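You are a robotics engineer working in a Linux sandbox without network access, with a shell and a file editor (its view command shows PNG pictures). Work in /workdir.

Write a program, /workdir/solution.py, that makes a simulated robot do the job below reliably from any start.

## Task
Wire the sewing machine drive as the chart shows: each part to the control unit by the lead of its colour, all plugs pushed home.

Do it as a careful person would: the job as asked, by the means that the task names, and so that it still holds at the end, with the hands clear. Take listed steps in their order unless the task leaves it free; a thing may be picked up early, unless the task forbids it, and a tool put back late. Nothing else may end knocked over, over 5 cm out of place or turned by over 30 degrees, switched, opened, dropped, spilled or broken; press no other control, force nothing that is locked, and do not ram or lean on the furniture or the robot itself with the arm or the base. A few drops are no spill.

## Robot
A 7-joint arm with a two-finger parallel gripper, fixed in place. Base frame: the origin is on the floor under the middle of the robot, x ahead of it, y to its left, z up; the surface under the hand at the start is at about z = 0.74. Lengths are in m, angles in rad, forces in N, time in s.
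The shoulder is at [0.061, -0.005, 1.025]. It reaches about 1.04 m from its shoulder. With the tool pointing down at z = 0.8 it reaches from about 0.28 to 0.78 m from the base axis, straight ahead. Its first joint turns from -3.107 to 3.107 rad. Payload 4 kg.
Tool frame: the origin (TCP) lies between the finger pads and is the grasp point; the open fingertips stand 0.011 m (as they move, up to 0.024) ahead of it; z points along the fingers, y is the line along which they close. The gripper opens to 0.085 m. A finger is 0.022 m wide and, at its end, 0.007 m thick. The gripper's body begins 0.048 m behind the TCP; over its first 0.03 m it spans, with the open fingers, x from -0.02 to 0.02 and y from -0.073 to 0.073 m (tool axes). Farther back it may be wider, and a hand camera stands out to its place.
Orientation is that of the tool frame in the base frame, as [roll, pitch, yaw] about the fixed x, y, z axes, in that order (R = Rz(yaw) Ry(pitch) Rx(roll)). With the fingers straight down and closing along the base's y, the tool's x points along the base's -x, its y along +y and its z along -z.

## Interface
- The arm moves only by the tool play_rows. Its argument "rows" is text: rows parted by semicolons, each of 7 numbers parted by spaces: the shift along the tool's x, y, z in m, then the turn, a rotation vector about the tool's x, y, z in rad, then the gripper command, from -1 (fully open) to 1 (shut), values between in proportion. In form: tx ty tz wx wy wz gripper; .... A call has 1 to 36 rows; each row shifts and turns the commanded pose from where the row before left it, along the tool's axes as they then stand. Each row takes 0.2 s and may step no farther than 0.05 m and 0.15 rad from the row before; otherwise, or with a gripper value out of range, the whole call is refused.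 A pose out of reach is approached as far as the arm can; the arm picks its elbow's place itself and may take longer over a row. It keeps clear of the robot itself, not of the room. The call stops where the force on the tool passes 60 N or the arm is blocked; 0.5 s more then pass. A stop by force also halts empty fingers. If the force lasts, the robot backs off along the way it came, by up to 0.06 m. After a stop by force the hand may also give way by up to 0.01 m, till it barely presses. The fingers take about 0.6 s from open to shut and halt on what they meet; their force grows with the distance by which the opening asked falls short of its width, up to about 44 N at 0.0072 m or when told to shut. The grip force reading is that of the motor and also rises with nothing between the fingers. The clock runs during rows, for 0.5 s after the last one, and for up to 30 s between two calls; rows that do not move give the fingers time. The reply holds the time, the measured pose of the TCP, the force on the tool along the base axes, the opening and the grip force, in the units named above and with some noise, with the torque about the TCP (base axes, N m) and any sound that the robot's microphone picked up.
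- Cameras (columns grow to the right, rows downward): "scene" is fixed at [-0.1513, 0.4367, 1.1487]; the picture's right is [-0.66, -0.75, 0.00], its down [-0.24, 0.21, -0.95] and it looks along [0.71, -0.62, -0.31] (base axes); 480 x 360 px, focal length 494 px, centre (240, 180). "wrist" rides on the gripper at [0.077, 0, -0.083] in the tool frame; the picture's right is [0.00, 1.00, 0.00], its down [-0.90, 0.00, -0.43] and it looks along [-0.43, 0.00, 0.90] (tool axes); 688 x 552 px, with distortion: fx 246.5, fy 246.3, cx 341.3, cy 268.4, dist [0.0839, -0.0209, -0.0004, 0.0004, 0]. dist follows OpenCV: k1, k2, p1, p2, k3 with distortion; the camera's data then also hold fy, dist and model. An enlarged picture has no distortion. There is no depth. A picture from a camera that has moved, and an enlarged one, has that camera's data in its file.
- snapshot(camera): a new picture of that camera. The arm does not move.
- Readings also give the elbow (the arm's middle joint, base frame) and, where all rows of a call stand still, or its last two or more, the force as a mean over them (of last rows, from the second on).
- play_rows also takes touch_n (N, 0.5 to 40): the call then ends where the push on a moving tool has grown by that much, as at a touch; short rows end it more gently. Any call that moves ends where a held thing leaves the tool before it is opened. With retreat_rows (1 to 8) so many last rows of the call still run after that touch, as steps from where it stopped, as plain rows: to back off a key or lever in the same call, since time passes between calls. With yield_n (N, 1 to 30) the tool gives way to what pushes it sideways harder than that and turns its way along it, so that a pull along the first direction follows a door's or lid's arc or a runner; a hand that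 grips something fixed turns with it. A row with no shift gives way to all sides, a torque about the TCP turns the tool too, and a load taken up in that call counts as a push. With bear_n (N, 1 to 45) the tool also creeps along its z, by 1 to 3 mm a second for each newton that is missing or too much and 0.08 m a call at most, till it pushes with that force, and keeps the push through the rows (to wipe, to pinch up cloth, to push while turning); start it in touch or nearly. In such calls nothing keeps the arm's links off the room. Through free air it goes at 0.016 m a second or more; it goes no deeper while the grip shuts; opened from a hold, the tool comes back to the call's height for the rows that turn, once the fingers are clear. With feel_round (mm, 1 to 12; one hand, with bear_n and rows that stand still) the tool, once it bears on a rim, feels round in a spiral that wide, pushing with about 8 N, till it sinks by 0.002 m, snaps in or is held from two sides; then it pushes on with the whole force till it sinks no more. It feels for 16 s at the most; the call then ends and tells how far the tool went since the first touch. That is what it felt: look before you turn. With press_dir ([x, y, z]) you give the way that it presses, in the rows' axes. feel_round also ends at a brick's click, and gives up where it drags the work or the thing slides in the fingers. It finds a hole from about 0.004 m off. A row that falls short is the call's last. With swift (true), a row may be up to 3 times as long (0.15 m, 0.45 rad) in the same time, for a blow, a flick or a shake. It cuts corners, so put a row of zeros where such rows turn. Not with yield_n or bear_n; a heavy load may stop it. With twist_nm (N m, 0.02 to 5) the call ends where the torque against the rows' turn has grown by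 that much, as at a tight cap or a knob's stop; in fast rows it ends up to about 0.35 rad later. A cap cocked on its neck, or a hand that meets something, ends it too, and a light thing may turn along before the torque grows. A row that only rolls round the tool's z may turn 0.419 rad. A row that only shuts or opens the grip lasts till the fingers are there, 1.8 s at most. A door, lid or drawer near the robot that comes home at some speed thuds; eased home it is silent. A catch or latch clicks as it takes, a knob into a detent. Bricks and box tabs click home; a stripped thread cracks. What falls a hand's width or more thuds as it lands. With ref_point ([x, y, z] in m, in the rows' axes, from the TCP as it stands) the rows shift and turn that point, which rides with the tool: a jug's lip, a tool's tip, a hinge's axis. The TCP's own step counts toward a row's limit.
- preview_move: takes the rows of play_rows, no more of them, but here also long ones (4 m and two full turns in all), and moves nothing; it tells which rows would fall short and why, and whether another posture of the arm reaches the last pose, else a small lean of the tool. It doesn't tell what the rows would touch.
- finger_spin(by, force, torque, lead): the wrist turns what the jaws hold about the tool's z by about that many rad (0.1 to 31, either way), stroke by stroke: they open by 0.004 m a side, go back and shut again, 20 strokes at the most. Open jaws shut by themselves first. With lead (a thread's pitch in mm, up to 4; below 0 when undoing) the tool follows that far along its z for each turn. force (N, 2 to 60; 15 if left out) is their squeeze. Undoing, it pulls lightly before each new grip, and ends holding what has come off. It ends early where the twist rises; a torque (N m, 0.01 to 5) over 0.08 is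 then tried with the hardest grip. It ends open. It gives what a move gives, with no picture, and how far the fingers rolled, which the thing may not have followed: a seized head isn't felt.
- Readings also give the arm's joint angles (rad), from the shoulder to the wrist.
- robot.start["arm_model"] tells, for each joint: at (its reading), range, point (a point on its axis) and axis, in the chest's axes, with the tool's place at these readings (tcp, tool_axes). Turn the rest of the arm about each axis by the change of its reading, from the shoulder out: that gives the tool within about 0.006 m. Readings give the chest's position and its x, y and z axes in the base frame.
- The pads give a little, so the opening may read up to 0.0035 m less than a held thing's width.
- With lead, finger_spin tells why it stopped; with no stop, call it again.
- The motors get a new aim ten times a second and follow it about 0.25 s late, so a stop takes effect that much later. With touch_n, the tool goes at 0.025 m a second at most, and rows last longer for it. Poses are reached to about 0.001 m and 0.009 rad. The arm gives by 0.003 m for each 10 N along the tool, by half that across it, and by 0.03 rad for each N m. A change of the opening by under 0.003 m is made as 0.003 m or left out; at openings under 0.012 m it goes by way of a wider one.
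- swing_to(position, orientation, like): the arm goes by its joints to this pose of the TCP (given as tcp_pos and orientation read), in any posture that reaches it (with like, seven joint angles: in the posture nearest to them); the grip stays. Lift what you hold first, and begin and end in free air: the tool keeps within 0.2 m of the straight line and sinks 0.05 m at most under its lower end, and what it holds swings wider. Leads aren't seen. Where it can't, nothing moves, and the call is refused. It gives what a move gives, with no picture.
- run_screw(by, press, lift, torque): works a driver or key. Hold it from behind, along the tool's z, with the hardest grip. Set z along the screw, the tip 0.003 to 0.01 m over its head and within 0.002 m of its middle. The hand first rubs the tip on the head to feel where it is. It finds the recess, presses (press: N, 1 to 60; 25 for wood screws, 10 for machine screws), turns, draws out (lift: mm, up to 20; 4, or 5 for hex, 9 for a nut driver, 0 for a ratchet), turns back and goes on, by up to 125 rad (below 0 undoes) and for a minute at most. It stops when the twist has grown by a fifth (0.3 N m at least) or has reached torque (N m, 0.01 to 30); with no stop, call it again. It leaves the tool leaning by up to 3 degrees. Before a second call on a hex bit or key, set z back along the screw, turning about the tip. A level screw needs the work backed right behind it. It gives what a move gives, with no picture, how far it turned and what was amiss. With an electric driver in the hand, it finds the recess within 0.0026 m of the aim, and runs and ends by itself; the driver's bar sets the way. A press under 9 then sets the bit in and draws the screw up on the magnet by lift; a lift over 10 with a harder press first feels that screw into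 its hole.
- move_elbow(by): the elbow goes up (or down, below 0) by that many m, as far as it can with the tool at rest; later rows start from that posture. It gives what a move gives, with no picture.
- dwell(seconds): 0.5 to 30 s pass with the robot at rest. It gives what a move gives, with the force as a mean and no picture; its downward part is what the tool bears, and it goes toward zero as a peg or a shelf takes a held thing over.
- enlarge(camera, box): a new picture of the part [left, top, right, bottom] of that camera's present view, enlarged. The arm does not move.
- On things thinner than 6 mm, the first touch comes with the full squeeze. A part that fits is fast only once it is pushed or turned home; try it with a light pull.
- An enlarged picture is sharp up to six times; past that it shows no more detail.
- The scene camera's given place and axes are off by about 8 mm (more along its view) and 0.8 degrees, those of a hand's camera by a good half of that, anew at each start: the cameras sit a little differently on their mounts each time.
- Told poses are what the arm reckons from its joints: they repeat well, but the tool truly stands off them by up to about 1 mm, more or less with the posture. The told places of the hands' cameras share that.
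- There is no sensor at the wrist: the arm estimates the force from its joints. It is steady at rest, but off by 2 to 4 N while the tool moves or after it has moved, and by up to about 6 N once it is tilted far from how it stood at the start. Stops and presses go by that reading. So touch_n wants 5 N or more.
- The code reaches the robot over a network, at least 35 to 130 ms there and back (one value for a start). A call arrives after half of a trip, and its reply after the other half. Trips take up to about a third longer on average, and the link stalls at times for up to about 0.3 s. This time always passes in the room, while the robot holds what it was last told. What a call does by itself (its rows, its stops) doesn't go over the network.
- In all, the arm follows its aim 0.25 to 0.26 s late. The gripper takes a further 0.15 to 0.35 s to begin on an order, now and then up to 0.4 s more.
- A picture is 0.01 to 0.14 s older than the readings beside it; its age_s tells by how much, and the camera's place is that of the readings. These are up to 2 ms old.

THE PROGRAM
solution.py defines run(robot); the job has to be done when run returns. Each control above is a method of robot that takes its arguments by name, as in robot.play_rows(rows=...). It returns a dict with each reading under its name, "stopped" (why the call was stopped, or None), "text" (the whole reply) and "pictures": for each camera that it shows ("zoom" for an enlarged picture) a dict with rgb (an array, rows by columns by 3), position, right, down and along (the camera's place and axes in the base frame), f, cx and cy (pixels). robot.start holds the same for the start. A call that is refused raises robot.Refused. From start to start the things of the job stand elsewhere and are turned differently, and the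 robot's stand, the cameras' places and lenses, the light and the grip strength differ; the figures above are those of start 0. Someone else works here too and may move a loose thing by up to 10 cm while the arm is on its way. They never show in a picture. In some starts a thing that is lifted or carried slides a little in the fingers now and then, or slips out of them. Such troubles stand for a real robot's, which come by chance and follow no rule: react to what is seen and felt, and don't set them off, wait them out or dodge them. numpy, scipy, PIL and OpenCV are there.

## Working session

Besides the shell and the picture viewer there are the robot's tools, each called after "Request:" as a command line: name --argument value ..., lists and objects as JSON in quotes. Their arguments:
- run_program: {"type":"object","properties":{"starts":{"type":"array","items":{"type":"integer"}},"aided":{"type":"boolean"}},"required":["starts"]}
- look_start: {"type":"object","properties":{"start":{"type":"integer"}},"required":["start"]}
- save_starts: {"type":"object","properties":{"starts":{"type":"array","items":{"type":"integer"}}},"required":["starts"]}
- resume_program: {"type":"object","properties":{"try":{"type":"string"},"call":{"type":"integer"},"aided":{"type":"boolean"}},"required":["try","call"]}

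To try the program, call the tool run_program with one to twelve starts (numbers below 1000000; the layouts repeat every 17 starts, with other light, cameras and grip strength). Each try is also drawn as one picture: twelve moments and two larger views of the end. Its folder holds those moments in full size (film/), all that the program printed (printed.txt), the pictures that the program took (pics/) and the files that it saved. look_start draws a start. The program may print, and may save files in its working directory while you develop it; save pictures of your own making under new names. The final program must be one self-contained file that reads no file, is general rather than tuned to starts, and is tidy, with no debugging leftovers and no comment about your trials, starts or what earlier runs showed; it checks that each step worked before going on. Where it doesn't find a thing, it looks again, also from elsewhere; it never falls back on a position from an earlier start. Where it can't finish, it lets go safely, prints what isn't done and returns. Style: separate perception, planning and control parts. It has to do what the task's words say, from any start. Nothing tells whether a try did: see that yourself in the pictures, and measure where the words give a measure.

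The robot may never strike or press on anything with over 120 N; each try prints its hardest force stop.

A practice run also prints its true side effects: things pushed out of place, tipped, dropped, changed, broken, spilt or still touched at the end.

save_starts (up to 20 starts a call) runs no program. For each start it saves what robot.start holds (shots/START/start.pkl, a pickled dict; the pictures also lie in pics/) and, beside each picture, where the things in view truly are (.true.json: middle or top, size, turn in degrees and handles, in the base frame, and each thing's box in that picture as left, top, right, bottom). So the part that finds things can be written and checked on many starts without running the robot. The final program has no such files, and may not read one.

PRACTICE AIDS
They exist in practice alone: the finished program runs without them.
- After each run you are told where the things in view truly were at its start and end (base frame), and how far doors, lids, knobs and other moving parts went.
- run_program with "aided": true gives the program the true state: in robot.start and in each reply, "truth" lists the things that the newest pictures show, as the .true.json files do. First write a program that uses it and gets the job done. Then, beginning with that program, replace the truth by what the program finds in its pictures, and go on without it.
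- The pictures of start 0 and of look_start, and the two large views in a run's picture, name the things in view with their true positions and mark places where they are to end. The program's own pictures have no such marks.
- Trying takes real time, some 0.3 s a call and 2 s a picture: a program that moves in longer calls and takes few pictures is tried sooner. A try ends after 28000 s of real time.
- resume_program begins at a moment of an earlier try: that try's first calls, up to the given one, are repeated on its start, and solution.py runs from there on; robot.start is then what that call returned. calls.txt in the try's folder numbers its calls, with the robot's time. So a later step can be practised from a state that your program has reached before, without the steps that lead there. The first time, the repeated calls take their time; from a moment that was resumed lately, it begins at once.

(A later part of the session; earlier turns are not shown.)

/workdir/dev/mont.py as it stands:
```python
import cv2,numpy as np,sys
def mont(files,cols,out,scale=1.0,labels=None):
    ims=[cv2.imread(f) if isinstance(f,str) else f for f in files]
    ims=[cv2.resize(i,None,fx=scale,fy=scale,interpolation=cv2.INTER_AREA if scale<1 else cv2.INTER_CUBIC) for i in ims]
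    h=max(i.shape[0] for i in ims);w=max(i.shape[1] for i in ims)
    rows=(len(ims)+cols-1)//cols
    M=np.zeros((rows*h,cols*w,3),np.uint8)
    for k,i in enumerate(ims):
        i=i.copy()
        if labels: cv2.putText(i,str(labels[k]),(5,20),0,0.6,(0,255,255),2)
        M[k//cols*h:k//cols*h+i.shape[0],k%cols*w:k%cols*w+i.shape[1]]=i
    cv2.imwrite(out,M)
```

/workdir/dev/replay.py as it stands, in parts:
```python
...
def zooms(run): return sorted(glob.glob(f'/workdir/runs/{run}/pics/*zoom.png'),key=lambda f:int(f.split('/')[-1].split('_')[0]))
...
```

```bash
cd /workdir && cat src/c1_views.py src/c2_grasp.py src/d_arm.py
```

```text
# --------------------------------------------------------------------------------------------
# Planning: where the hand may be and where it looks from
#
# The row's frame lies on the table under the middle of the control unit's face.
# --------------------------------------------------------------------------------------------

LEAN = np.radians(15)
IN_HAND = Pose(np.array([-0.002, 0.0, 0.021]), tool_axes(0, LEAN).T)
CALIBRATION_VIEWS = [(0, 20, 0, 0.27), (-35, 20, 0, 0.25), (-20, 30, 15, 0.21), (0, 5, 25, 0.24),
                     (0, 33, 0, 0.22), (0, 5, -25, 0.24), (20, 30, -15, 0.21), (35, 20, 0, 0.25)]


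def hand_points(opening):
    """Corners of the fingers, the gripper's body and the camera, in the tool's frame."""
    half = opening / 2
    boxes = [(-0.011, 0.011, half + 0.007, 0.024), (-0.011, 0.011, half + 0.013, 0.008),
             (-0.012, 0.012, half + 0.027, -0.02), (-0.02, 0.02, half + 0.045, -0.048),
             (-0.02, 0.02, 0.073, -0.07), (-0.055, -0.033, 0.015, -0.085), (0.069, 0.097, 0.016, -0.085),
             (-0.038, 0.038, 0.038, -0.10), (-0.04, 0.08, 0.048, -0.14), (-0.045, 0.045, 0.045, -0.22)]
    return np.array([[x, side * y, z] for back, front, y, z in boxes for x in (back, front) for side in (-1, 1)])


def room_to_devices(tool, opening, row):
    """How far the hand stays in front of the devices, whose upper parts stand back."""
    depth, _, height = row.to_local(tool.to_parent(hand_points(opening))).T
    return np.min(np.interp(height, [0.095, 0.1, 0.15, 0.16, 0.28, 0.29], [0, 0.012, 0.012, 0.022, 0.022, 1]) - depth)


def viewpoint(target, axes, distance, above_fingers=0.0):
    """The tool pose that puts the target at this distance, so many rad above the picture's middle."""
    sight = CAMERA_AXES @ [0, -np.sin(above_fingers), np.cos(above_fingers)]
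    return Pose(target - axes @ (CAMERA_PLACE + distance * sight), axes)


def seated_pose(socket):
    return Pose(socket.to_parent([-BODY_LENGTH / 2, 0, 0]), socket.R)


def socket_viewpoint(socket):
    """Close to the pose in which the hand will hold the plug there, so that both share their errors."""
    return (seated_pose(socket) @ IN_HAND.inverse()).shifted(socket.R @ [-0.02, 0, 0.02])


def clear_route(start, waypoints, opening, row):
    """The way through the waypoints, pushed back wherever the hand would come near the devices."""
    poses = [start]
    for waypoint in waypoints:
        poses += steps_between(poses[-1], waypoint, 0.03)
    first, last = (room_to_devices(pose, opening, row) for pose in (start, poses[-1]))
    route = []
    for pose in poses[1:]:
        wanted = min(0.02, *(room + 0.3 * np.linalg.norm(pose.p - end.p) for room, end in ((first, start), (last, poses[-1]))))
        route.append(pose.shifted(row.R[:, 0] * min(0, room_to_devices(pose, opening, row) - wanted)))
    return route


def at_height(tool, height):
    """The pose, raised so that the tool stands at least this high above the table."""
    return tool.shifted(UP * max(0, TABLE_Z + height - tool.p[2]))


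def survey_viewpoint(row, side):
    return viewpoint(row.to_parent([-0.17, side, 0]), tool_axes(row.heading), 0.34, 0.3)


@dataclass
class Grasp:
    tool: Pose
    opening: float
    cost: float
    fit_to_insert: bool


def clutter(view, colour, plug, tool, opening, width):
    """The area in mm^2 of other things under the fingertips and on their way in."""
    others = np.max([1 - view.bare, *view.leads.values()], 0)
    own = np.zeros(others.shape, np.uint8)
    tip = CORNERS * [TIP_LENGTH[colour] / 2, 0.006, 0.005] + [(BODY_LENGTH + TIP_LENGTH[colour]) / 2, 0, 0]
    for part in (*plug_surface(colour), tip):
        cv2.fillConvexPoly(own, cv2.convexHull(view.project(plug.to_parent(part * [1, 1.15, 1])).astype(np.int32)), 1)
    foot = level_pose(tool.to_parent([0, 0, 0.024]), plug.heading)
    strips = [level_grid(foot, (-0.012, 0.0125), sorted((side * (width / 2 + 0.001), side * (opening / 2 + 0.008))),
                         plug.p[2] - TABLE_Z) for side in (-1, 1)]
    return sum(view.sample(strip, others * (1 - own)).sum() for strip in strips)


def plan_grasps(view, colour, plug, row):
    """Ways to grip the plug, best first. Only some of them let the hand put it into a socket."""
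    on_side = abs(plug.R[2, 1]) > 0.7
    width = BODY_HEIGHT if on_side else BODY_WIDTH[colour]
    pitch = np.clip(-np.arcsin(plug.R[2, 0]), -0.2, 0.2)
    grasps = []
    for about, lean in ((0, LEAN), (0, 0.0), (np.pi, 0.0), (np.pi, LEAN)):
        axes = tool_axes(plug.heading + about, lean - pitch * np.cos(about))
        for shift in np.array([0, -3, -6, -9, -13, -17, -21, 5, 10, 15]) / 1000:
            direct = about == 0 and lean == LEAN and -0.0095 < shift <= 0 and not on_side
            tool = Pose(plug.to_parent([shift, 0, 0]) - axes @ IN_HAND.p, axes)
            lowest = tool.to_parent(hand_points(width))[:, 2].min()
            tool = tool.shifted(UP * max(0, TABLE_Z + 0.0007 - lowest))
            for gap in (0.005, 0.0025):
                opening = width + 2 * gap
                if room_to_devices(tool, opening, row) > 0.001:
                    cost = (clutter(view, colour, plug, tool, opening, width) + 1500 * abs(shift)
                            + (0 if gap > 0.003 else 8) + (0 if direct else 60 + 5 * about))
                    grasps.append(Grasp(tool, opening, cost, direct))
    return sorted(grasps, key=lambda grasp: grasp.cost)


def free_place(survey, colour, plug, anchor):
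    """A pose near by where the plug can lie with room for the fingers on both sides."""
    taken = ~survey.bare | np.any([layer for name, layer in survey.leads.items() if name != colour], 0)
    room = cv2.distanceTransform((~taken).astype(np.uint8), cv2.DIST_L2, 5) / 1000
    depth = survey.row.to_local(survey.grid)[..., 0]
    ahead, aside, _ = np.moveaxis(plug.to_local(survey.grid), -1, 0)
    cost = (np.hypot(ahead - 0.04, 1.5 * aside) + 6 * np.clip(0.03 - room, 0, None)
            + 3 * np.clip(depth + 0.085, 0, None) + 3 * np.clip(survey.edge + 0.11 - depth, 0, None))
    if anchor is not None:
        cost += 10 * np.clip(np.linalg.norm(survey.grid - anchor.p, axis=2) - 0.36, 0, None)
    place = survey.grid.reshape(-1, 3)[cost.argmin()]
    off = wrap(plug.heading - survey.row.heading)
    return level_pose([*place[:2], TABLE_Z + BODY_HEIGHT / 2], plug.heading - np.clip(off - np.clip(off, -1.6, 1.6), -0.8, 0.8))


def next_step(survey, sockets, home, setbacks):
    """The socket to fill next and the plug to take for it, or None if no plug is in sight.

    A lead that has one end in is finished first. Otherwise the lead nearest to the devices comes
    next, as finished leads would cover it. Its outer plug goes to the socket that lies farther in
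    the way it points, which keeps the cable's own bend and draws the other plug away from the edge.
    """
    row, steps = survey.row, []
    for colour in COLOURS:
        empty = [key for key in sockets if key[0] == colour and key not in home]
        plugs = sorted(survey.plugs[colour], key=lambda plug: row.to_local(plug.p)[0])
        if empty and plugs:
            leftward = plugs[0].R[:, 0] @ row.R[:, 1]
            key = max(empty, key=lambda key: leftward * row.to_local(sockets[key].p)[1])
            rank = len(empty) - row.to_local(plugs[-1].p)[0] + 0.4 * setbacks[colour]
            steps.append((rank, key, plugs[0]))
    return min(steps, key=lambda step: step[0])[1:] if steps else None


# --------------------------------------------------------------------------------------------
# Control: the arm and its camera
# --------------------------------------------------------------------------------------------

class Arm:
    """Moves the tool to poses in the base frame and keeps track of the commanded pose."""

    def __init__(self, robot):
        self.robot = robot
        self.reading = robot.start
        self.aim = self.pose
        self.opening = FULL_OPENING

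    @property
    def pose(self):
        axes = Rotation.from_euler("xyz", self.reading["orientation"]).as_matrix()
        return Pose(np.array(self.reading["tcp_pos"], float), axes)

    @property
    def force(self):
        return np.array(self.reading.get("mean force", self.reading["ft_force"]), float)

    @property
    def width(self):
        return self.reading["grip_width"]

    def _rows(self, poses):
        rows, last = [], self.aim
        jaws = 1 - 2 * self.opening / FULL_OPENING
        for pose in poses:
            row = [*last.to_local(pose.p), *turn_between(last.R, pose.R), jaws]
            rows.append(" ".join(f"{value:.6f}" for value in row))
            last = pose
        return "; ".join(rows)

    def _path(self, waypoints, stride):
        poses = [self.aim]
        for waypoint in waypoints:
            poses += steps_between(poses[-1], waypoint, stride)
        return poses[1:]

    def reaches(self, *waypoints):
        poses = self._path(waypoints, 0.045)
        keep = np.unique(np.linspace(0, len(poses) - 1, 12).round().astype(int))
        return "would fall short" not in self.robot.preview_move(rows=self._rows([poses[i] for i in keep]))

    def move(self, *waypoints, stride=0.04, rest=0, **options):
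        """Goes through the waypoints. Returns why it stopped early, or None."""
        poses = self._path(waypoints, stride)
        poses += poses[-1:] * rest
        for first in range(0, len(poses), 36):
            part = poses[first:first + 36]
            self.reading = self.robot.play_rows(rows=self._rows(part), **options)
            self.aim = part[-1]
            reason = self.reading["stopped"] or ("out of reach" in self.reading["text"] and "out of reach")
            if reason:
                self.aim = self.pose
                return reason
        return None

    def set_opening(self, opening):
        self.opening = opening
        self.reading = self.robot.play_rows(rows=self._rows([self.aim]))

    def _swing(self, joints):
        start = self.robot.start
        model = start["arm_model"]
        pose = Pose(np.array(model["tcp"]), np.array(model["tool_axes"]).T)
        for point, axis, at, angle in reversed(list(zip(model["point"], model["axis"], model["at"], joints))):
            rotation = turn(np.array(axis) * (angle - at))
            pose = Pose(point + rotation @ (pose.p - point), rotation @ pose.R)
        pose = Pose(np.array(start["chest position"]), np.array(start["chest axes"]).T) @ pose
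        self.reading = self.robot.swing_to(
            position=pose.p.tolist(), orientation=Rotation.from_matrix(pose.R).as_euler("xyz").tolist(),
            like=[float(angle) for angle in joints])
        self.aim = self.pose

    def fold_wrist(self, bearing):
        """Takes the posture whose last joint is mid-range while the tool heads away from the robot.

        The wrist is turned over while it is straight, high above the table.
        """
        self.move(Pose(np.append(self.aim.p[:2], max(self.aim.p[2], 1.05)), self.aim.R),
                  Pose(np.append(SHOULDER, 1.09) + 0.36 * direction(bearing), self.aim.R))
        joints = np.array(self.reading["joint angles"])
        joints[5] = np.copysign(0.1, joints[5])
        self._swing(joints)
        for bend in (-0.1, -1.46):
            self._swing([-bearing - 0.48, 0.27, -1.14, 1.57, -2.9, bend, -0.26])


class Eye:
    """Takes enlarged pictures with the hand's camera."""

    def __init__(self, arm):
        self.arm = arm
        self.mount = np.zeros(6)

    def enlarge(self, box):
        reply = self.arm.robot.enlarge(camera="wrist", box=[int(round(edge)) for edge in box])
        return View(reply["pictures"]["zoom"], self.mount)

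    def look_at(self, points):
        """A picture that is just large enough to show the points."""
        lens = self.arm.robot.start["pictures"]["wrist"]
        local = (self.arm.pose @ Pose(CAMERA_PLACE, CAMERA_AXES).nudged(self.mount)).to_local(points)
        flat = local[:, :2] / np.maximum(local[:, 2:], 0.02)
        radius = np.minimum((flat ** 2).sum(1, keepdims=True), 2.5)
        pixels = flat * (1 + 0.0839 * radius - 0.0209 * radius ** 2) * lens["f"] + [lens["cx"], lens["cy"]]
        size = np.array(lens["rgb"].shape[1::-1])
        low, high = np.clip(pixels.min(0), 0, size), np.clip(pixels.max(0), 0, size)
        half = size / 2 * np.clip(np.max((high - low) / size), 1 / 6, 1)
        middle = np.clip((low + high) / 2, half, size - half)
        return self.enlarge([*(middle - half), *(middle + half)])
```

```bash
cd /workdir && cat src/e1_sockets.py src/e2_job.py dev/hook.py dev/replay.py build.sh; ls runs
```

```text
# --------------------------------------------------------------------------------------------
# The job
# --------------------------------------------------------------------------------------------

class GiveUp(Exception):
    """The job can't go on."""


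def box_corners(pose, half):
    return pose.to_parent(CORNERS * half)


def find_row(arm, eye):
    """Calibrates the camera on the control unit. Returns the row's frame and the unit's sockets."""
    for bearing in (0.2, -0.4, 0.8, -1.0, 1.4, 0.0, 0.5):
        arm.move(Pose(np.append(arm.aim.p[:2], 1.06), arm.aim.R),
                 Pose(np.append(SHOULDER, 1.06) + 0.38 * direction(bearing), tool_axes(bearing, 0.42)), rest=1)
        face = find_control_unit([eye.enlarge([0, 40, 400, 360]), eye.enlarge([288, 40, 688, 360])])
        if face is None:
            continue
        views = []
        for heading, lean, roll, distance in CALIBRATION_VIEWS:
            axes = tool_axes(face.heading + np.radians(heading), np.radians(lean), np.radians(roll))
            tool = viewpoint(face.p, axes, distance, 0.05)
            if arm.reaches(tool) and not arm.move(tool, rest=2):
                views.append(eye.look_at(box_corners(face, [0, 0.125, 0.035])))
        result = calibrate(views, face)
        if result:
            eye.mount, sockets = result
            middle = np.mean([socket.p for socket in sockets.values()], 0)
            return level_pose([*middle[:2], TABLE_Z], sockets["red"].heading), sockets
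    raise GiveUp("the control unit wasn't found")


def find_parts(arm, eye, row):
    """The rough poses of the parts' sockets, left and right of the control unit."""
    parts = {}
    for distance, sides in ((0.3, (0.26, -0.27)), (0.24, (-0.4, -0.2, 0.2, 0.4, 0.55, -0.55))):
        for side in sides:
            face = Pose(row.to_parent([0, side, SOCKET_HEIGHT]), row.R)
            tool = viewpoint(face.p, tool_axes(row.heading, np.radians(20)), distance, 0.1)
            if len(parts) == len(COLOURS) or not arm.reaches(tool) or arm.move(tool, rest=1):
                continue
            for colour, label in scan_face(eye.look_at(box_corners(face, [0, 0.19, 0.03])), face, 0.17):
                if abs(row.to_local(label.p)[1]) > 0.12:
                    parts.setdefault(colour, label)
    return parts


def measure_sockets(arm, eye, row, rough):
    """Looks at each socket from close by, one after another along the row."""
    exact = {}
    for key, socket in sorted(rough.items(), key=lambda item: row.to_local(item[1].p)[1]):
        for shift in ([0, 0, 0], [-0.02, 0, 0.03], [-0.04, 0, 0.01]):
            arm.move(socket_viewpoint(socket).shifted(row.R @ shift), rest=3)
            found = measure_socket(eye.look_at(box_corners(socket, [0, 0.03, 0.028])), socket, key[0])
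            if found is not None:
                exact[key] = found
                break
    return exact


class Setback(Exception):
    """A step didn't work out. The hand lets go and the table is looked at anew."""


class Wiring:
    """Fills the sockets one by one."""

    def __init__(self, arm, eye, row, sockets):
        self.arm, self.eye, self.row, self.sockets = arm, eye, row, sockets
        self.home = set()
        self.setbacks = dict.fromkeys(COLOURS, 0)
        self.holding = False

    # ---- moves

    def route(self, tool, height):
        start = self.arm.aim
        opening = BODY_HEIGHT if self.holding else self.arm.opening
        return clear_route(start, [at_height(start, height), at_height(tool, height), tool], opening, self.row)

    def travel(self, tool, height=0.11, rest=1):
        reason = self.arm.move(*self.route(tool, height), rest=rest)
        if reason:
            raise Setback(reason)

    def go(self, *waypoints, stride=0.02, rest=2):
        reason = self.arm.move(*waypoints, stride=stride, rest=rest)
        if reason:
            raise Setback(reason)

    # ---- looking

    def survey(self):
        sides = [-0.3, 0.0, 0.3]
        if self.row.to_local(self.arm.aim.p)[1] > 0:
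            sides.reverse()
        views = []
        for side in sides:
            self.travel(survey_viewpoint(self.row, side), 0.2)
            views.append(self.eye.enlarge([150, 0, 538, 311]))
        return Survey(views, self.row, {key: self.sockets[key] for key in self.home})

    def look_closely(self, colour, plug):
        """The plug's full pose and a view of it from straight above."""
        off = wrap(plug.heading - self.row.heading)
        views = []
        for lean, above, distance in ((0, 0.44, 0.19), (LEAN, 0.05, 0.2)):
            for heading in (plug.heading, self.row.heading + np.copysign(np.pi / 2, off), self.row.heading - np.copysign(np.pi / 2, off)):
                tool = viewpoint(plug.p, tool_axes(heading, lean), distance, above)
                if room_to_devices(tool, self.arm.opening, self.row) > 0.005 and self.arm.reaches(tool):
                    break
            else:
                tool = viewpoint(plug.p, tool_axes(self.row.heading, -0.1 + lean), 0.3, above)
            self.travel(tool, rest=2)
            views.append(self.eye.look_at(box_corners(plug, [0.045, 0.035, 0.005])))
            if len(views) == 1:
                found = plug_near(views[0], colour, plug)
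                if found is None:
                    raise Setback("the plug is no longer where it was")
                plug = fit_plug(views, colour, found, [0.01, 0.01, 0.0005, 0.05, 0.05, 0.3])[0]
                plug = level_pose(plug.p, plug.heading)
        plug = measure_plug(views, colour, plug)
        if plug is None:
            raise Setback("two views don't agree on the plug")
        return plug, views[0]

    def gap_at(self, key):
        socket = self.sockets[key]
        self.travel(viewpoint(seated_pose(socket).p, tool_axes(socket.heading, 0.1), 0.19, 0.05), 0.1, rest=2)
        return measure_gap(self.eye.look_at(box_corners(seated_pose(socket), [0.035, 0.025, 0.01])), key[0], socket)

    # ---- handling

    def pick(self, colour, plug, view):
        """Grips and lifts the plug. Returns the grasp."""
        for grasp in plan_grasps(view, colour, plug, self.row)[:24]:
            if self.arm.reaches(at_height(grasp.tool, 0.07), grasp.tool):
                break
        else:
            raise Setback("no way to grip the plug")
        log("   grasp cost %.0f direct %s opening %.3f" % (grasp.cost, grasp.fit_to_insert, grasp.opening), plug.to_local(grasp.tool.to_parent(IN_HAND.p)) * 1000)
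        self.arm.opening = grasp.opening
        self.travel(grasp.tool.shifted(UP * 0.03), 0.09, rest=0)
        self.go(grasp.tool, stride=0.012)
        log("   down", self.arm.force, (self.arm.pose.p - grasp.tool.p) * 1000)
        self.arm.set_opening(0.0)
        self.holding = True
        log("   width", self.arm.width, self.arm.force)
        if self.arm.width < 0.003 or self.arm.width > BODY_WIDTH[colour] + 0.0015:
            raise Setback(f"the fingers closed to {self.arm.width * 1000:.1f} mm")
        return grasp

    def release(self, opening):
        self.arm.set_opening(opening)
        self.holding = False
        self.arm.move(self.arm.aim.shifted(-0.035 * self.arm.aim.R[:, 2]), stride=0.015)

    def put_down(self, held, place):
        self.travel((place @ held.inverse()).shifted(UP * 0.001), 0.055)
        self.release(self.arm.width + 0.008)

    def present(self, key, held):
        """Brings the plug to just before the socket. Returns how it sits in the hand there."""
        colour, socket = key[0], self.sockets[key]
        before = seated_pose(socket).shifted(-(TIP_LENGTH[colour] + 0.022) * socket.R[:, 0])
        self.travel(before @ held.inverse(), CARRY_HEIGHT, rest=2)
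        view = self.eye.look_at(box_corners(self.arm.pose @ held, [0.028, 0.012, 0.008]))
        held = measure_held_plug(view, colour, self.arm.pose, held)
        if held is None:
            raise Setback("the plug isn't in the fingers as it should be")
        return held

    def push_home(self, key, held):
        """Pushes the plug in, step by step, and gives way to side forces. Tells whether it snapped."""
        arm, socket, tip = self.arm, self.sockets[key], TIP_LENGTH[key[0]]
        goal = seated_pose(socket) @ held.inverse()
        offset = np.array([-tip - 0.004, 0, 0])
        self.go(goal.shifted(socket.R @ offset))
        offset[1:] -= ((arm.pose.p - goal.p) @ socket.R)[1:]
        unloaded, snapped = arm.force, False
        offset[0] += 0.002
        for _ in range(16):
            offset[0] += 0.004
            self.go(goal.shifted(socket.R @ offset))
            force, place = (arm.force - unloaded) @ socket.R, (arm.pose.p - goal.p) @ socket.R
            log("     push", offset * 1000, place * 1000, force, "SNAP" if "snap" in arm.reading["text"] else "")
            if snapped or -force[0] > 44:
                break
            snapped = "snap" in arm.reading["text"]
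            if -force[0] > 14 and place[0] < -tip + 0.0018:
                break
            offset[1:] += 0.0003 * (force[1:] - np.clip(force[1:], -2, 2))
        self.go(Pose(arm.pose.p, goal.R))
        log("     unloaded", (arm.force - unloaded) @ socket.R)
        return snapped

    def fill(self, key, plug, survey):
        colour = key[0]
        plug, view = self.look_closely(colour, plug)
        grasp = self.pick(colour, plug, view)
        held = self.arm.pose.inverse() @ plug
        if not grasp.fit_to_insert:
            anchor = next((self.sockets[other] for other in self.home if other[0] == colour), None)
            self.put_down(held, free_place(survey, colour, plug, anchor))
            return
        held = self.present(key, Pose(held.p * [1, 0, 1], turn([0, turn_between(IN_HAND.R, held.R)[1], 0]) @ IN_HAND.R))
        snapped = self.push_home(key, held)
        self.release(0.026)
        gap = self.gap_at(key)
        log("   RESULT", key, snapped, gap)
        if gap is None:
            raise Setback("the plug isn't in its socket")
        self.home.add(key)

    def run(self):
        for _ in range(16):
            if len(self.home) == len(self.sockets):
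                break
            survey = self.survey()
            log("survey t=%.0f edge %.3f" % (self.arm.reading["clock"], survey.edge), {c[0]: [(*(self.row.to_local(p.p)[:2] * 1000).round().astype(int).tolist(), round(np.degrees(wrap(p.heading - self.row.heading)))) for p in v] for c, v in survey.plugs.items() if v})
            keep(survey)
            step = next_step(survey, self.sockets, self.home, self.setbacks)
            if step is None:
                break
            log("STEP", step[0])
            try:
                self.fill(*step, survey)
            except Setback as setback:
                log("   SETBACK", setback)
                self.setbacks[step[0][0]] += 1
                self.release(0.03)
        keep(self.survey())


CARRY_HEIGHT = 0.11


def run(robot):
    arm = Arm(robot)
    eye = Eye(arm)
    arm.fold_wrist(0.2)
    row, unit = find_row(arm, eye)
    parts = find_parts(arm, eye, row)
    rough = {(colour, end): socket for end, found in (("unit", unit), ("part", parts)) for colour, socket in found.items()}
    sockets = measure_sockets(arm, eye, row, rough)
    pickle.dump((eye.mount,(row.p,row.R),{k:(v.p,v.R) for k,v in sockets.items()}),open('row.pkl','wb'))
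    log("mount", eye.mount, len(sockets), "sockets")
    wiring = Wiring(arm, eye, row, sockets)
    wiring.run()
    print(len(wiring.home), "home", wiring.setbacks)


import builtins, pickle, time, traceback
_log = open("log.txt", "w", buffering=1)
def log(*a):
    np.set_printoptions(suppress=True, linewidth=220, precision=4)
    builtins.print(*a, file=_log)
_n = [0, 0]
def keep(s):
    im = np.where(s.bare[..., None], np.uint8([60, 80, 100]), np.uint8([0, 0, 0]))
    for c, k in dict(white=(255, 255, 255), green=(0, 200, 0), blue=(255, 120, 40), yellow=(0, 230, 230), red=(40, 40, 255)).items():
        im[s.leads[c]] = k
    for ps in s.plugs.values():
        for p in ps:
            q = [((s.row.to_local(p.to_parent([x, 0, 0]))[:2] - [s.DEPTHS[0], s.SIDES[0]]) * 1000)[::-1].astype(int).tolist() for x in (-0.01, 0.035)]
            cv2.arrowedLine(im, q[0], q[1], (255, 0, 255), 2)
    cv2.imwrite("map%02d.png" % _n[0], im[::-1, ::-1]); log("   map", _n[0]); _n[0] += 1
_enlarge = Eye.enlarge
_joints = open("joints.txt", "w", buffering=1)
def _enl(self, box):
    builtins.print(_n[1], *self.arm.reading["joint angles"], file=_joints)
    log("      [pic %d]" % _n[1]); _n[1] += 1
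    return _enlarge(self, box)
Eye.enlarge = _enl
import sys,glob,json,pickle,cv2,numpy as np,types
sys.path.insert(0,'/workdir/dev')
from mont import mont
np.set_printoptions(suppress=True,linewidth=220,precision=4)
S=types.ModuleType('S');sys.modules['S']=S
exec(compile(''.join(open(f).read() for f in sorted(glob.glob('/workdir/src/[a-z]*.py'))),'S','exec'),S.__dict__)
def pic(f):
    d=json.load(open(f[:-4]+'.json'));d['rgb']=cv2.imread(f)[:,:,::-1];return d
def zooms(run): return sorted(glob.glob(f'/workdir/runs/{run}/pics/*zoom.png'),key=lambda f:int(f.split('/')[-1].split('_')[0]))
def rowof(run):
    m,r,ex=pickle.load(open(f'/workdir/runs/{run}/row.pkl','rb'));return m,S.Pose(*r),{k:S.Pose(*v) for k,v in ex.items()}
def truth(st):
    T={}
    for c in('wrist','scene'):
        for t in json.load(open(f'/workdir/shots/{st}/pics/000_{c}.true.json'))['things']:
            if 'plug' in t['name']: T[(t['name'].split()[0],tuple(t['centre']))]=t['yaw']+90
    return T
def draw(im,v,colour,plug,col=(255,255,0)):
    pts,_=S.outline(v,colour,plug)
    for p in v.project(plug.to_parent(pts)): cv2.circle(im,tuple(np.round(p).astype(int)),1,col,-1)
def bgr(v): return np.ascontiguousarray(v.rgb[:,:,::-1].astype(np.uint8))
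#!/bin/bash
# build.sh [extra files appended for practice]
cd /workdir; cat src/[a-z]*.py "$@" > solution.py; python -m py_compile solution.py
002_start1
003_start0
004_start0
005_start0
006_start0
007_start0
008_start0
009_start0
011_start0
012_start1
012_start13
012_start18
012_start3
013_start1
013_start8
014_start1
015_start1
015_start11
015_start28
015_start8
016_start0
016_start1
016_start29
016_start33
016_start4
016_start8
017_start0
017_start13
```

```bash
cd /workdir && for s in 0 13; do echo "=== $s"; awk '/\[pic/{gsub(/ *\[pic /,"[");printf "%s",$0;next}{print}' runs/017_start$s/log.txt | sed 's/  */ /g' | grep -v '^ push' | cut -c1-260; done; ls runs/017_start0 runs/017_start13
```

```text
=== 0
[0][1][2][3][4][5][6][7][8][9][10][11][12][13][14][15][16][17][18][19][20][21]mount [ 0.0062 -0.0027 0.0075 0.002 -0.0006 0.0014] 10 sockets
[22][23][24]survey t=80 edge -0.304 {'g': [(-183, -167, 104), (-139, -156, 104)], 'b': [(-224, -96, 92), (-270, -97, 92)], 'y': [(-204, -17, -104), (-159, -28, -104)], 'w': [(-111, 146, -81), (-65, 153, -81)], 'r': [(-43, -116, 122), (-80, -143, 125)]}
 map 0
STEP ('red', 'unit')
[25][26] measure red [np.float64(0.94), np.float64(0.94)] [ 0.4925 -0.2724 0.7464] [ -1.5 1. 124.9]
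 grasp cost 60 direct False opening 0.023 [0. 0. 0.]
 down [-0.31 -1.13 2.72] [ 0.5153 -0.4881 -0.9203]
 width 0.0129 [-0.56 -1.14 2.75]
[27][28][29]survey t=114 edge -0.304 {'g': [(-139, -156, 104), (-183, -167, 104)], 'b': [(-224, -95, 92), (-269, -97, 92)], 'y': [(-204, -17, -104), (-159, -28, -104)], 'w': [(-111, 146, -81), (-66, 153, -81)], 'r': [(-108, -107, 118), (-43, -115, 129)]}
 map 1
STEP ('red', 'unit')
[30][31] measure red [np.float64(0.94), np.float64(0.95)] [ 0.4649 -0.2365 0.7459] [ 0.5 -0.5 119. ]
 grasp cost 0 direct True opening 0.023 [0.0104 0.0095 1.1753]
 down [-0.98 1.25 4.49] [ 0.5183 0.5204 -0.8673]
 width 0.0129 [-0.13 0.43 5.04]
[32] held 0.61 [ 6.5433 -0.7225 -1.2452] [ 1.6 13.4 0.7]
 unloaded [-2.113 -2.8378 2.58 ]
[33] gap 0 0.63 [-6.2982 0.1814 -0.1193]
 RESULT ('red', 'unit') False 0.006298180453211832
[34][35][36]survey t=165 edge -0.304 {'g': [(-139, -156, 104), (-183, -167, 103)], 'b': [(-224, -95, 92), (-270, -97, 91)], 'y': [(-204, -17, -104), (-159, -28, -104)], 'w': [(-111, 146, -81), (-66, 153, -81)], 'r': [(-35, -103, 66)]}
 map 2
STEP ('red', 'part')
[37][38] measure red [np.float64(0.05), np.float64(0.09)] [ 0.5538 -0.2192 0.7386] [-13.7 -4.9 -1.7]
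 SETBACK two views don't agree on the plug
[39][40][41]survey t=188 edge -0.304 {'g': [(-139, -156, 104), (-183, -167, 104)], 'b': [(-224, -95, 92), (-269, -97, 91)], 'y': [(-204, -17, -104), (-159, -28, -104)], 'w': [(-111, 146, -81), (-66, 153, -81)], 'r': [(-35, -103, 66)]}
 map 3
STEP ('red', 'part')
[42][43] measure red [np.float64(0.03), np.float64(0.08)] [ 0.5536 -0.219 0.7411] [-11.4 -4. -1.7]
 SETBACK two views don't agree on the plug
[44][45][46]survey t=211 edge -0.304 {'g': [(-139, -156, 103), (-184, -167, 104)], 'b': [(-224, -96, 92), (-270, -97, 91)], 'y': [(-204, -17, -104), (-159, -28, -104)], 'w': [(-111, 146, -81), (-66, 153, -81)], 'r': [(-36, -103, 66)]}
 map 4
STEP ('red', 'part')
[47][48] measure red [np.float64(0.04), np.float64(0.1)] [ 0.5533 -0.2185 0.7411] [ 5.7 -14.3 0.7]
 SETBACK two views don't agree on the plug
[49][50][51]survey t=234 edge -0.304 {'g': [(-139, -156, 104), (-183, -167, 104)], 'b': [(-224, -96, 92), (-269, -97, 91)], 'y': [(-204, -17, -104), (-159, -28, -104)], 'w': [(-111, 146, -81), (-66, 153, -81)], 'r': [(-35, -103, 66)]}
 map 5
STEP ('white', 'part')
[52][53] measure white [np.float64(0.86), np.float64(0.86)] [0.4617 0.0156 0.7458] [ 0.1 -0.4 -81.9]
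 grasp cost 1 direct True opening 0.023 [0.0078 0.0025 1.2372]
 down [-1.53 -0.67 1.22] [-1.0546 1.6747 -0.0564]
 width 0.0129 [-1.64 -0.65 1.67]
[54] held 0.47 [ 15.5594 -1.0579 -12.4044] [ -0.3 -25.8 1.8]
 SETBACK stopped in row 6: the force on the tool passed its limit at 110 N (the readings are from after the stop); the commanded pose is now the measured one
[55][56][57]survey t=269 edge -0.304 {'g': [(-139, -156, 103), (-183, -167, 104)], 'b': [(-223, -96, 89), (-269, -98, 91)], 'y': [(-123, -72, -96), (-141, -80, -82)], 'w': [(-75, -44, 52)], 'r': [(-36, -103, 66)]}
 map 6
STEP ('yellow', 'part')
[58][59] measure yellow [np.float64(0.95), np.float64(0.66), np.float64(0.95), np.float64(0.66)] [ 0.4309 -0.2106 0.746 ] [ 0.2 -0.4 -84.3]
 grasp cost 157 direct False opening 0.021 [-21. -0. -0.]
 down [-3.31 3.44 26.07] [3.3787 1.8368 9.0341]
 width 0.0 [-3.82 3.28 26.37]
 SETBACK the fingers closed to 0.0 mm
[60][61][62]survey t=299 edge -0.304 {'g': [(-139, -156, 104), (-184, -167, 103)], 'b': [(-223, -95, 89), (-269, -97, 92)], 'y': [(-124, -72, -96), (-141, -80, -84)], 'w': [(-75, -44, 50)], 'r': [(-36, -103, 66)]}
 map 7
STEP ('green', 'part')
[63][64] measure green [np.float64(0.71), np.float64(0.45), np.float64(0.71), np.float64(0.33)] [ 0.3899 -0.2964 0.7458] [ -0.3 -0.2 104.2]
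 grasp cost 84 direct True opening 0.021 [ 0.0048 -0.0065 1.1968]
 down [-0.88 0.4 6.71] [0.4175 1.5761 0.1534]
 width 0.016 [0.86 0.92 6.4 ]
[65] held 0.0 [0. 0. 0.] [0. 0. 0.]
 SETBACK the plug isn't in the fingers as it should be
[66][67][68]survey t=332 edge -0.304 {'g': [(-110, -170, -71)], 'b': [(-213, -29, 68), (-185, -28, 72)], 'y': [(-116, -60, -85), (-134, -54, -75)], 'w': [(-109, 84, -86)], 'r': [(-36, -88, -16)]}
 map 8
STEP ('blue', 'part')
[69][70] measure blue [np.float64(0.93), np.float64(0.93)] [ 0.36 -0.1589 0.7457] [-0.5 -2.3 68.6]
 grasp cost 8 direct True opening 0.018 [ 0.0704 -0.015 1.7295]
 down [-1.57 -1.11 16.76] [1.6703 0.5717 3.7129]
 width 0.0133 [-1.18 -1.55 15.92]
[71] held 0.67 [ 3.6721 -0.8743 -2.5198] [-0.1 -2. -0.2]
 unloaded [-8.8292 -3.859 6.22 ]
[72] gap 0 0.81 [-3.2614 -0.1608 0.0726]
 RESULT ('blue', 'part') False 0.003261416430448014
[73][74][75]survey t=386 edge -0.304 {'g': [(-109, -170, -70)], 'b': [(-166, -14, -63)], 'y': [(-134, -54, -79), (-116, -60, -84)], 'w': [(-109, 83, -84)], 'r': [(-35, -88, -18)]}
 map 9
STEP ('blue', 'unit')
[76][77] measure blue [np.float64(0.95), np.float64(0.95)] [ 0.4066 -0.1457 0.7461] [ -0.6 0. -64. ]
 grasp cost 69 direct True opening 0.018 [-9.0001 -0.0098 0.8895]
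 down [-0.54 -0.44 11.09] [ 1.2419 1.6236 -0.529 ]
 width 0.0129 [-0.7 -0.33 10.37]
[78] held 0.69 [ 4.9108 -0.4464 -3.8268] [ 0.2 -5.4 -0. ]
 unloaded [-5.5984 -0.8504 3.67 ]
[79] gap 0 0.73 [-0.679 -0.2447 0.2374]
 RESULT ('blue', 'unit') True 0.0006789626211676072
[80][81][82]survey t=435 edge -0.304 {'g': [(-110, -169, -70)], 'y': [(-134, -54, -79), (-117, -60, -86)], 'w': [(-109, 84, -84)], 'r': [(-36, -88, -17)]}
 map 10
STEP ('red', 'part')
[83][84] measure red [np.float64(0.16), np.float64(0.15)] [ 0.5529 -0.2147 0.7629] [ 6.1 -7.3 0.3]
 SETBACK two views don't agree on the plug
[85][86][87]survey t=456 edge -0.304 {'g': [(-110, -169, -69)], 'y': [(-134, -54, -79), (-117, -60, -86)], 'w': [(-109, 84, -86)], 'r': [(-35, -88, -16)]}
 map 11
STEP ('white', 'part')
[88][89] measure white [np.float64(0.6), np.float64(0.63)] [ 0.4626 -0.0481 0.7496] [ 1.3 4. -83.8]
 grasp cost 105 direct True opening 0.023 [0. 0. 0.]
 down [-0.31 -1.75 1.71] [ 1.299 1.4356 -3.0389]
 width 0.0133 [-0.24 -1.54 2.01]
[90] held 0.49 [ 14.6942 -0.9888 -10.9936] [ -2.5 -28.6 2. ]
 SETBACK stopped in row 5: the force on the tool passed its limit at 78 N (the readings are from after the stop); the commanded pose is now the measured one
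=== 13
[0][1][2][3][4][5][6][7][8][9][10][11][12][13][14][15][16][17][18][19][20][21]mount [ 0.001 0.0005 0.0072 -0.0028 -0.0066 0.0081] 10 sockets
[22][23][24]survey t=83 edge -0.303 {'g': [(-131, -185, 111), (-173, -203, 112)], 'b': [(-142, -102, 80), (-189, -94, 82)], 'y': [(-146, -2, -73), (-190, -16, -73)], 'w': [(-29, 191, -62), (-68, 166, -59)], 'r': [(-97, -9, 96), (-51, -5, 96)]}
 map 0
STEP ('white', 'part')
[25][26] measure white [np.float64(0.48), np.float64(0.55)] [0.3667 0.4184 0.7456] [ -5.1 -5.8 -14.1]
 grasp cost 18 direct True opening 0.023 [ 0.2558 -0.2239 2.5282]
 down [-0.02 -0.4 0.15] [2.3891 0.4082 0.4594]
 width 0.0133 [-0.22 -0.47 0.48]
[27] held 0.4 [ 3.7458 -1.2023 -1.8534] [-1.2 0.2 -1.3]
 SETBACK stopped in row 3: the arm was blocked; the commanded pose is now the measured one
[28][29][30]survey t=136 edge -0.304 {'g': [(-174, -203, 112), (-131, -185, 111)], 'b': [(-144, -101, 82), (-191, -95, 77)], 'y': [(-146, -1, -72), (-187, -17, -72)], 'w': [(-99, 30, 65)], 'r': [(-51, -4, 97), (-97, -9, 97)]}
 map 1
STEP ('red', 'unit')
[31][32] measure red [np.float64(0.95), np.float64(0.95)] [0.4698 0.2746 0.7457] [ -1.1 -0. 141.5]
 grasp cost 20 direct True opening 0.023 [-8.9994 -0.0243 1.3103]
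 down [-0.24 -0.45 2.72] [ 0.1444 -0.7116 -0.1312]
 width 0.0133 [-0.2 -0.52 2.87]
[33] held 0.61 [-0.8161 -0.466 0.1309] [ 1.3 -4.4 1.1]
 unloaded [-1.0908 3.0869 1.1 ]
[34] gap 0 0.64 [-0.5579 0.533 0.0094]
 RESULT ('red', 'unit') True 0.0005579239762277067
[35][36][37]survey t=178 edge -0.304 {'g': [(-174, -203, 112), (-131, -185, 109)], 'b': [(-142, -102, 80), (-191, -94, 77)], 'y': [(-187, -18, -72), (-146, -2, -73)], 'w': [(-99, 29, 66)], 'r': [(-51, -4, 90)]}
 map 2
STEP ('red', 'part')
[38][39] measure red [np.float64(0.73), np.float64(0.73)] [0.4999 0.3104 0.7454] [ -0.8 -0.3 135.3]
 SETBACK no way to grip the plug
[40][41][42]survey t=200 edge -0.304 {'g': [(-174, -203, 112), (-131, -186, 110)], 'b': [(-142, -102, 80), (-190, -94, 78)], 'y': [(-146, -2, -73), (-187, -18, -72)], 'w': [(-99, 30, 66)], 'r': [(-51, -4, 90)]}
 map 3
STEP ('red', 'part')
[43][44] measure red [np.float64(0.87), np.float64(0.87)] [0.4998 0.3106 0.7455] [ -0.7 -0.3 135.3]
 SETBACK no way to grip the plug
[45][46][47]survey t=221 edge -0.303 {'g': [(-174, -203, 112), (-131, -185, 110)], 'b': [(-190, -94, 78), (-142, -102, 80)], 'y': [(-187, -18, -72), (-146, -2, -73)], 'w': [(-99, 30, 66)], 'r': [(-51, -4, 91)]}
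 map 4
STEP ('red', 'part')
[48][49] measure red [np.float64(0.72), np.float64(0.72)] [0.4999 0.3103 0.7456] [ -0.7 -0.5 135.3]
 SETBACK no way to grip the plug
[50][51][52]survey t=243 edge -0.303 {'g': [(-174, -203, 112), (-131, -185, 109)], 'b': [(-143, -102, 82), (-190, -94, 77)], 'y': [(-186, -18, -72), (-146, -2, -73)], 'w': [(-99, 29, 66)], 'r': [(-51, -5, 90)]}
 map 5
STEP ('green', 'part')
[53][54] measure green [np.float64(0.24), np.float64(0.29), np.float64(0.24), np.float64(0.31)] [0.5511 0.0824 0.745 ] [105.7 -2.3 156.8]
 grasp cost 129 direct False opening 0.018 [10.0793 1.9352 -0.5429]
 down [0.14 0.14 2.76] [ 0.3664 -0.7927 -0.0829]
 width 0.0159 [0.61 0.16 2.02]
 SETBACK out of reach
[55][56][57]survey t=278 edge -0.303 {'g': [(-86, -126, 73), (-126, -147, 119)], 'b': [(-182, -85, 81), (-143, -102, 79)], 'y': [(-186, -17, -71), (-146, -2, -73)], 'w': [(-101, 26, 64)], 'r': [(-51, -5, 79)]}
 map 6
STEP ('blue', 'part')
[58][59] measure blue [np.float64(0.93), np.float64(0.92)] [0.4627 0.1601 0.7456] [ 0.8 -2.1 125.3]
 grasp cost 27 direct True opening 0.023 [0.0666 0.0252 1.8297]
 down [-2.67 -3.32 20.61] [-2.5752 6.6165 -0.2725]
 width 0.0129 [-5.35 -5.1 22.57]
[60] held 0.65 [ 1.1733 -0.561 -0.4606] [-0.9 1.6 0.5]
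 SETBACK stopped in row 3: the arm was blocked (hand on something outside); the commanded pose is now the measured one
[61][62][63]survey t=328 edge -0.303 {'g': [(-82, -130, 73), (-126, -147, 119)], 'b': [(-109, -100, -28)], 'y': [(-146, -2, -72), (-186, -18, -73)], 'w': [(-104, 15, 74)], 'r': [(-51, -6, 82)]}
 map 7
STEP ('yellow', 'part')
[64][65] measure yellow [np.float64(0.88), np.float64(0.44), np.float64(0.88), np.float64(0.66)] [0.4133 0.2045 0.7456] [ -1.3 -1. -26.5]
 grasp cost 159 direct True opening 0.026 [ 0.0277 -0.0356 1.5317]
 down [-1.39 -1.68 8.19] [ 0.4942 -0.0624 2.4952]
 width 0.0163 [-2.83 -3.27 10.46]
[66] held 0.67 [-0.5938 -0.5388 0.4148] [3.3 1. 0.2]
 unloaded [-4.9595 0.912 0.51 ]
[67] gap 0 0.63 [-1.1174 -0.0436 0.4565]
 RESULT ('yellow', 'part') True 0.001117436153970349
[68][69][70]survey t=370 edge -0.303 {'g': [(-82, -130, 71), (-126, -147, 119)], 'b': [(-113, -100, -57)], 'y': [(-130, -26, 49)], 'w': [(-94, 6, 78)], 'r': [(-51, -6, 82)]}
 map 8
STEP ('yellow', 'unit')
[71][72] measure yellow [np.float64(0.95), np.float64(0.68), np.float64(0.95), np.float64(0.64)] [0.4584 0.2386 0.7457] [-1.1 0.5 92.7]
 grasp cost 0 direct True opening 0.026 [-0.0113 -0.0217 1.174 ]
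 down [ 0.16 -0.99 1.38] [ 0.6197 0.2333 -0.5857]
 width 0.0159 [ 0.36 -1.1 1.64]
[73] held 0.61 [ 0.3938 -0.5867 -0.2959] [-0.4 -0.3 0.1]
 unloaded [-3.61 1.1763 1.44 ]
[74] gap 0 0.63 [-0.8519 -0.1589 0.372 ]
 RESULT ('yellow', 'unit') True 0.0008518770378612027
[75][76][77]survey t=412 edge -0.303 {'g': [(-83, -130, 73), (-126, -148, 119)], 'b': [(-115, -101, -55)], 'w': [(-94, 6, 77)], 'r': [(-52, -19, 87)]}
 map 9
STEP ('red', 'part')
[78][79] measure red [np.float64(0.7), np.float64(0.7)] [0.5008 0.3099 0.745 ] [ -0.3 0.1 126.7]
 SETBACK no way to grip the plug
[80][81][82]survey t=434 edge -0.303 {'g': [(-83, -130, 73), (-125, -148, 120)], 'b': [(-114, -100, -57)], 'w': [(-94, 6, 77)], 'r': [(-53, -19, 86)]}
 map 10
STEP ('green', 'part')
[83][84] measure green [np.float64(0.24), np.float64(0.29), np.float64(0.28), np.float64(0.31)] [0.5452 0.1553 0.7458] [105.5 -4. 164.4]
 grasp cost 141 direct False opening 0.023 [-13. -0. 0.]
 down [-0.23 1.26 16.19] [1.674 2.2847 9.0381]
 width 0.0033 [-0.29 1.33 16.98]
 SETBACK stopped in row 13: the force on the tool passed its limit at 64 N (the readings are from after the stop); the commanded pose is now the measured one
[85][86][87]survey t=470 edge -0.304 {'g': [(-84, -130, 75), (-113, -141, 109)], 'b': [(-115, -100, -55)], 'w': [(-94, 6, 75)], 'r': [(-52, -19, 87)]}
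 map 11
STEP ('white', 'unit')
[88][89] measure white [np.float64(0.62), np.float64(0.62)] [0.461 0.2865 0.7467] [ -2.9 3.8 119.6]
 grasp cost 62 direct True opening 0.018 [0. 0. 0.]
 down [-0.4 0.09 1.66] [-4.4008 0.4966 1.3979]
 width 0.0133 [-0.43 -0.06 1.52]
[90] held 0.59 [ 3.6793 -1.2756 -3.7179] [-0.2 -7.2 -1.2]
 SETBACK stopped in row 3: the arm was blocked; the commanded pose is now the measured one
[91][92][93]survey t=519 edge -0.303 {'g': [(-84, -129, 75), (-113, -141, 109)], 'b': [(-111, -105, -57)], 'r': [(-84, -110, -154)]}
 map 12
STEP ('blue', 'unit')
[94][95] measure blue [np.float64(0.71), np.float64(0.62)] [0.5276 0.196 0.7435] [ -0.5 1.8 -12.8]
 grasp cost 276 direct False opening 0.018 [-17. -0. 0.]
 down [-0.23 -1.87 5.38] [0.4495 0.7706 3.0997]
 width 0.0133 [-0.77 -2.98 5.9 ]
[96][97][98]survey t=549 edge -0.303 {'g': [(-85, -130, 76), (-112, -141, 106)], 'b': [(-117, -34, -56)], 'r': [(-62, -5, 88)]}
 map 13
STEP ('blue', 'unit')
[99][100] measure blue [np.float64(0.74), np.float64(0.74)] [0.4739 0.2422 0.7458] [ -1.3 -0.1 -14.4]
 grasp cost 150 direct False opening 0.023 [-21. 0. 0.]
 down [-0.68 -1.01 1.34] [-0.1081 0.4668 2.0315]
 width 0.0129 [-0.77 -1.09 1.62]
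[101][102][103]survey t=578 edge -0.304 {'g': [(-85, -130, 75), (-113, -141, 105)], 'b': [(-116, -86, -62)], 'w': [(-52, -35, 11)], 'r': [(-63, -4, 86)]}
 map 14
STEP ('blue', 'unit')
[104][105] measure blue [np.float64(0.48), np.float64(0.5)] [0.5075 0.2051 0.756 ] [ 1.8 -10. -20.2]
 grasp cost 81 direct True opening 0.023 [-9. 0. -0.]
 down [-2.1 -1.67 0.59] [-0.1012 1.0919 0.4241]
 width 0.0129 [-2.35 -1.71 0.66]
[106] held 0.73 [-4.1642 -0.8483 2.8123] [-1.2 3.1 -0.7]
 unloaded [ 1.5163 -1.3116 -0.62 ]
[107] gap 0 0.06 [ 8.7839 -0.4579 -0.0035]
 gap 0.005 0.12 [-2.4244 -1.6296 0.0031]
 gap 0.01 0.0 [-10. -0. 0.]
 RESULT ('blue', 'unit') False None
 SETBACK the plug isn't in its socket
[108][109][110]survey t=619 edge -0.303 {'g': [(-89, -129, 80), (-111, -143, 110)], 'b': [(-28, 34, 12)], 'r': [(-63, -3, 83)]}
 map 15
STEP ('red', 'part')
[111][112] measure red [np.float64(0.71), np.float64(0.62)] [0.4902 0.3029 0.7458] [ -4.4 -0.6 127.7]
 SETBACK no way to grip the plug
[113][114][115] map 16
runs/017_start0:
calls.txt
film
film.png
joints.txt
log.txt
map00.png
map01.png
map02.png
map03.png
map04.png
map05.png
map06.png
map07.png
map08.png
map09.png
map10.png
map11.png
pics
printed.txt
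row.pkl
solution.py

runs/017_start13:
calls.txt
film
film.png
joints.txt
log.txt
map00.png
map01.png
map02.png
map03.png
map04.png
map05.png
map06.png
map07.png
map08.png
map09.png
map10.png
map11.png
map12.png
map13.png
map14.png
map15.png
map16.png
pics
printed.txt
row.pkl
solution.py
```

```bash
cd /workdir && cat > dev/t6.py <<'E'
from replay import *
run=sys.argv[1]; idx=[int(a) for a in sys.argv[2:]]
Z=zooms(run)
mont([Z[i] for i in idx],3,'dev/m1.png',0.7,[str(i) for i in idx])
E
cat dev/mont.py; python dev/t6.py 017_start0 32 54 65 71 78 41
```

```text
import cv2,numpy as np,sys
def mont(files,cols,out,scale=1.0,labels=None):
    ims=[cv2.imread(f) if isinstance(f,str) else f for f in files]
    ims=[cv2.resize(i,None,fx=scale,fy=scale,interpolation=cv2.INTER_AREA if scale<1 else cv2.INTER_CUBIC) for i in ims]
    h=max(i.shape[0] for i in ims);w=max(i.shape[1] for i in ims)
    rows=(len(ims)+cols-1)//cols
    M=np.zeros((rows*h,cols*w,3),np.uint8)
    for k,i in enumerate(ims):
        i=i.copy()
        if labels: cv2.putText(i,str(labels[k]),(5,20),0,0.6,(0,255,255),2)
        M[k//cols*h:k//cols*h+i.shape[0],k%cols*w:k%cols*w+i.shape[1]]=i
    cv2.imwrite(out,M)
```

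View /workdir/dev/m1.png

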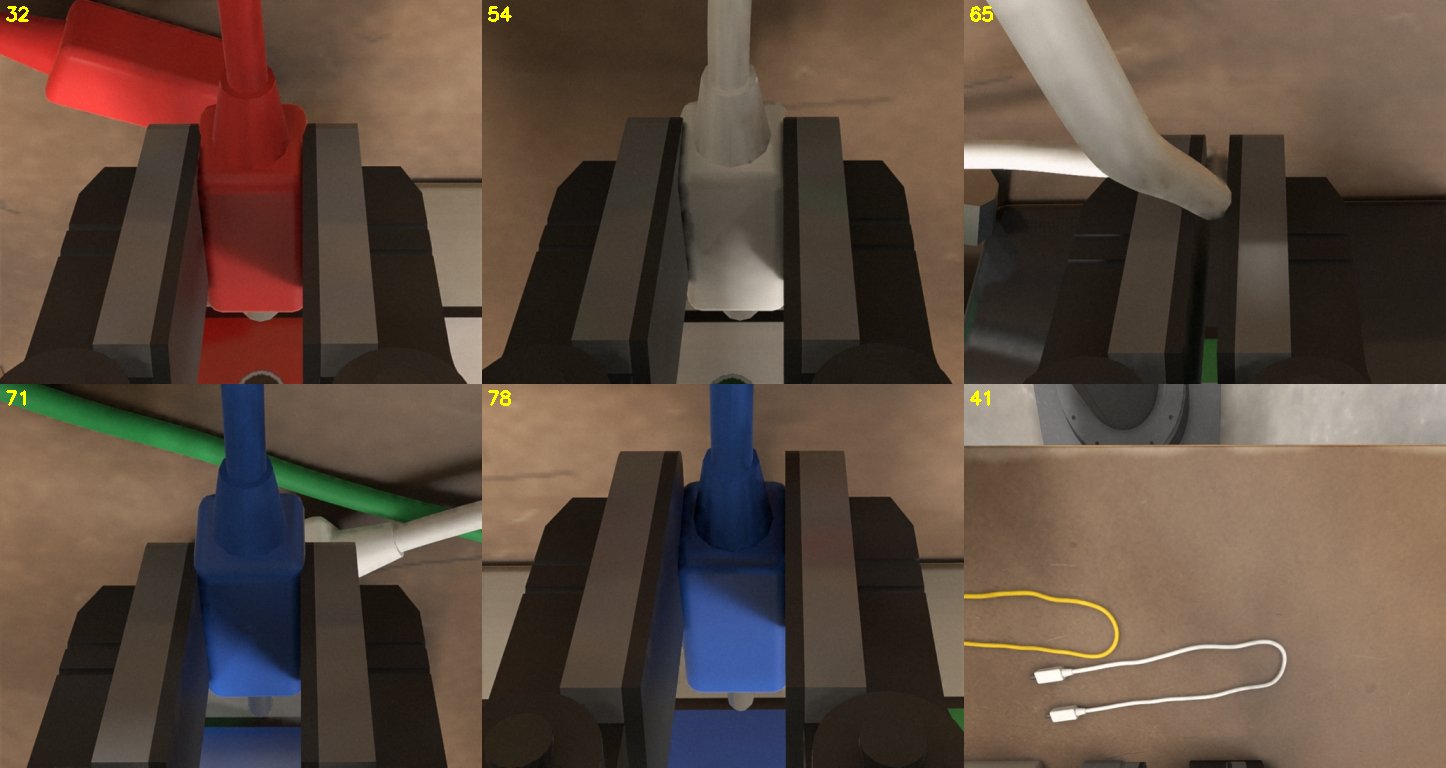

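View /workdir/start0/pics/000_scene.png

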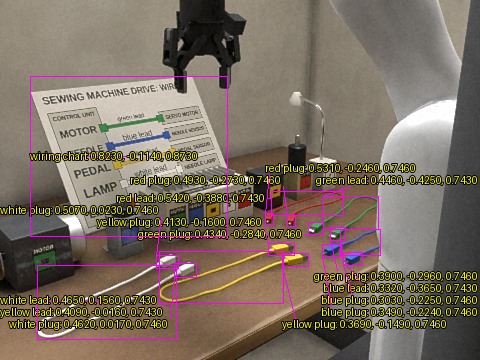

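```bash
cd /workdir && python dev/t6.py 017_start13 25 26 27 53 54 59 60 38 90; grep -n -i -B3 -A1 "blocked" runs/017_start13/calls.txt | cut -c1-420 | head -40
```

```text
(no output)
```

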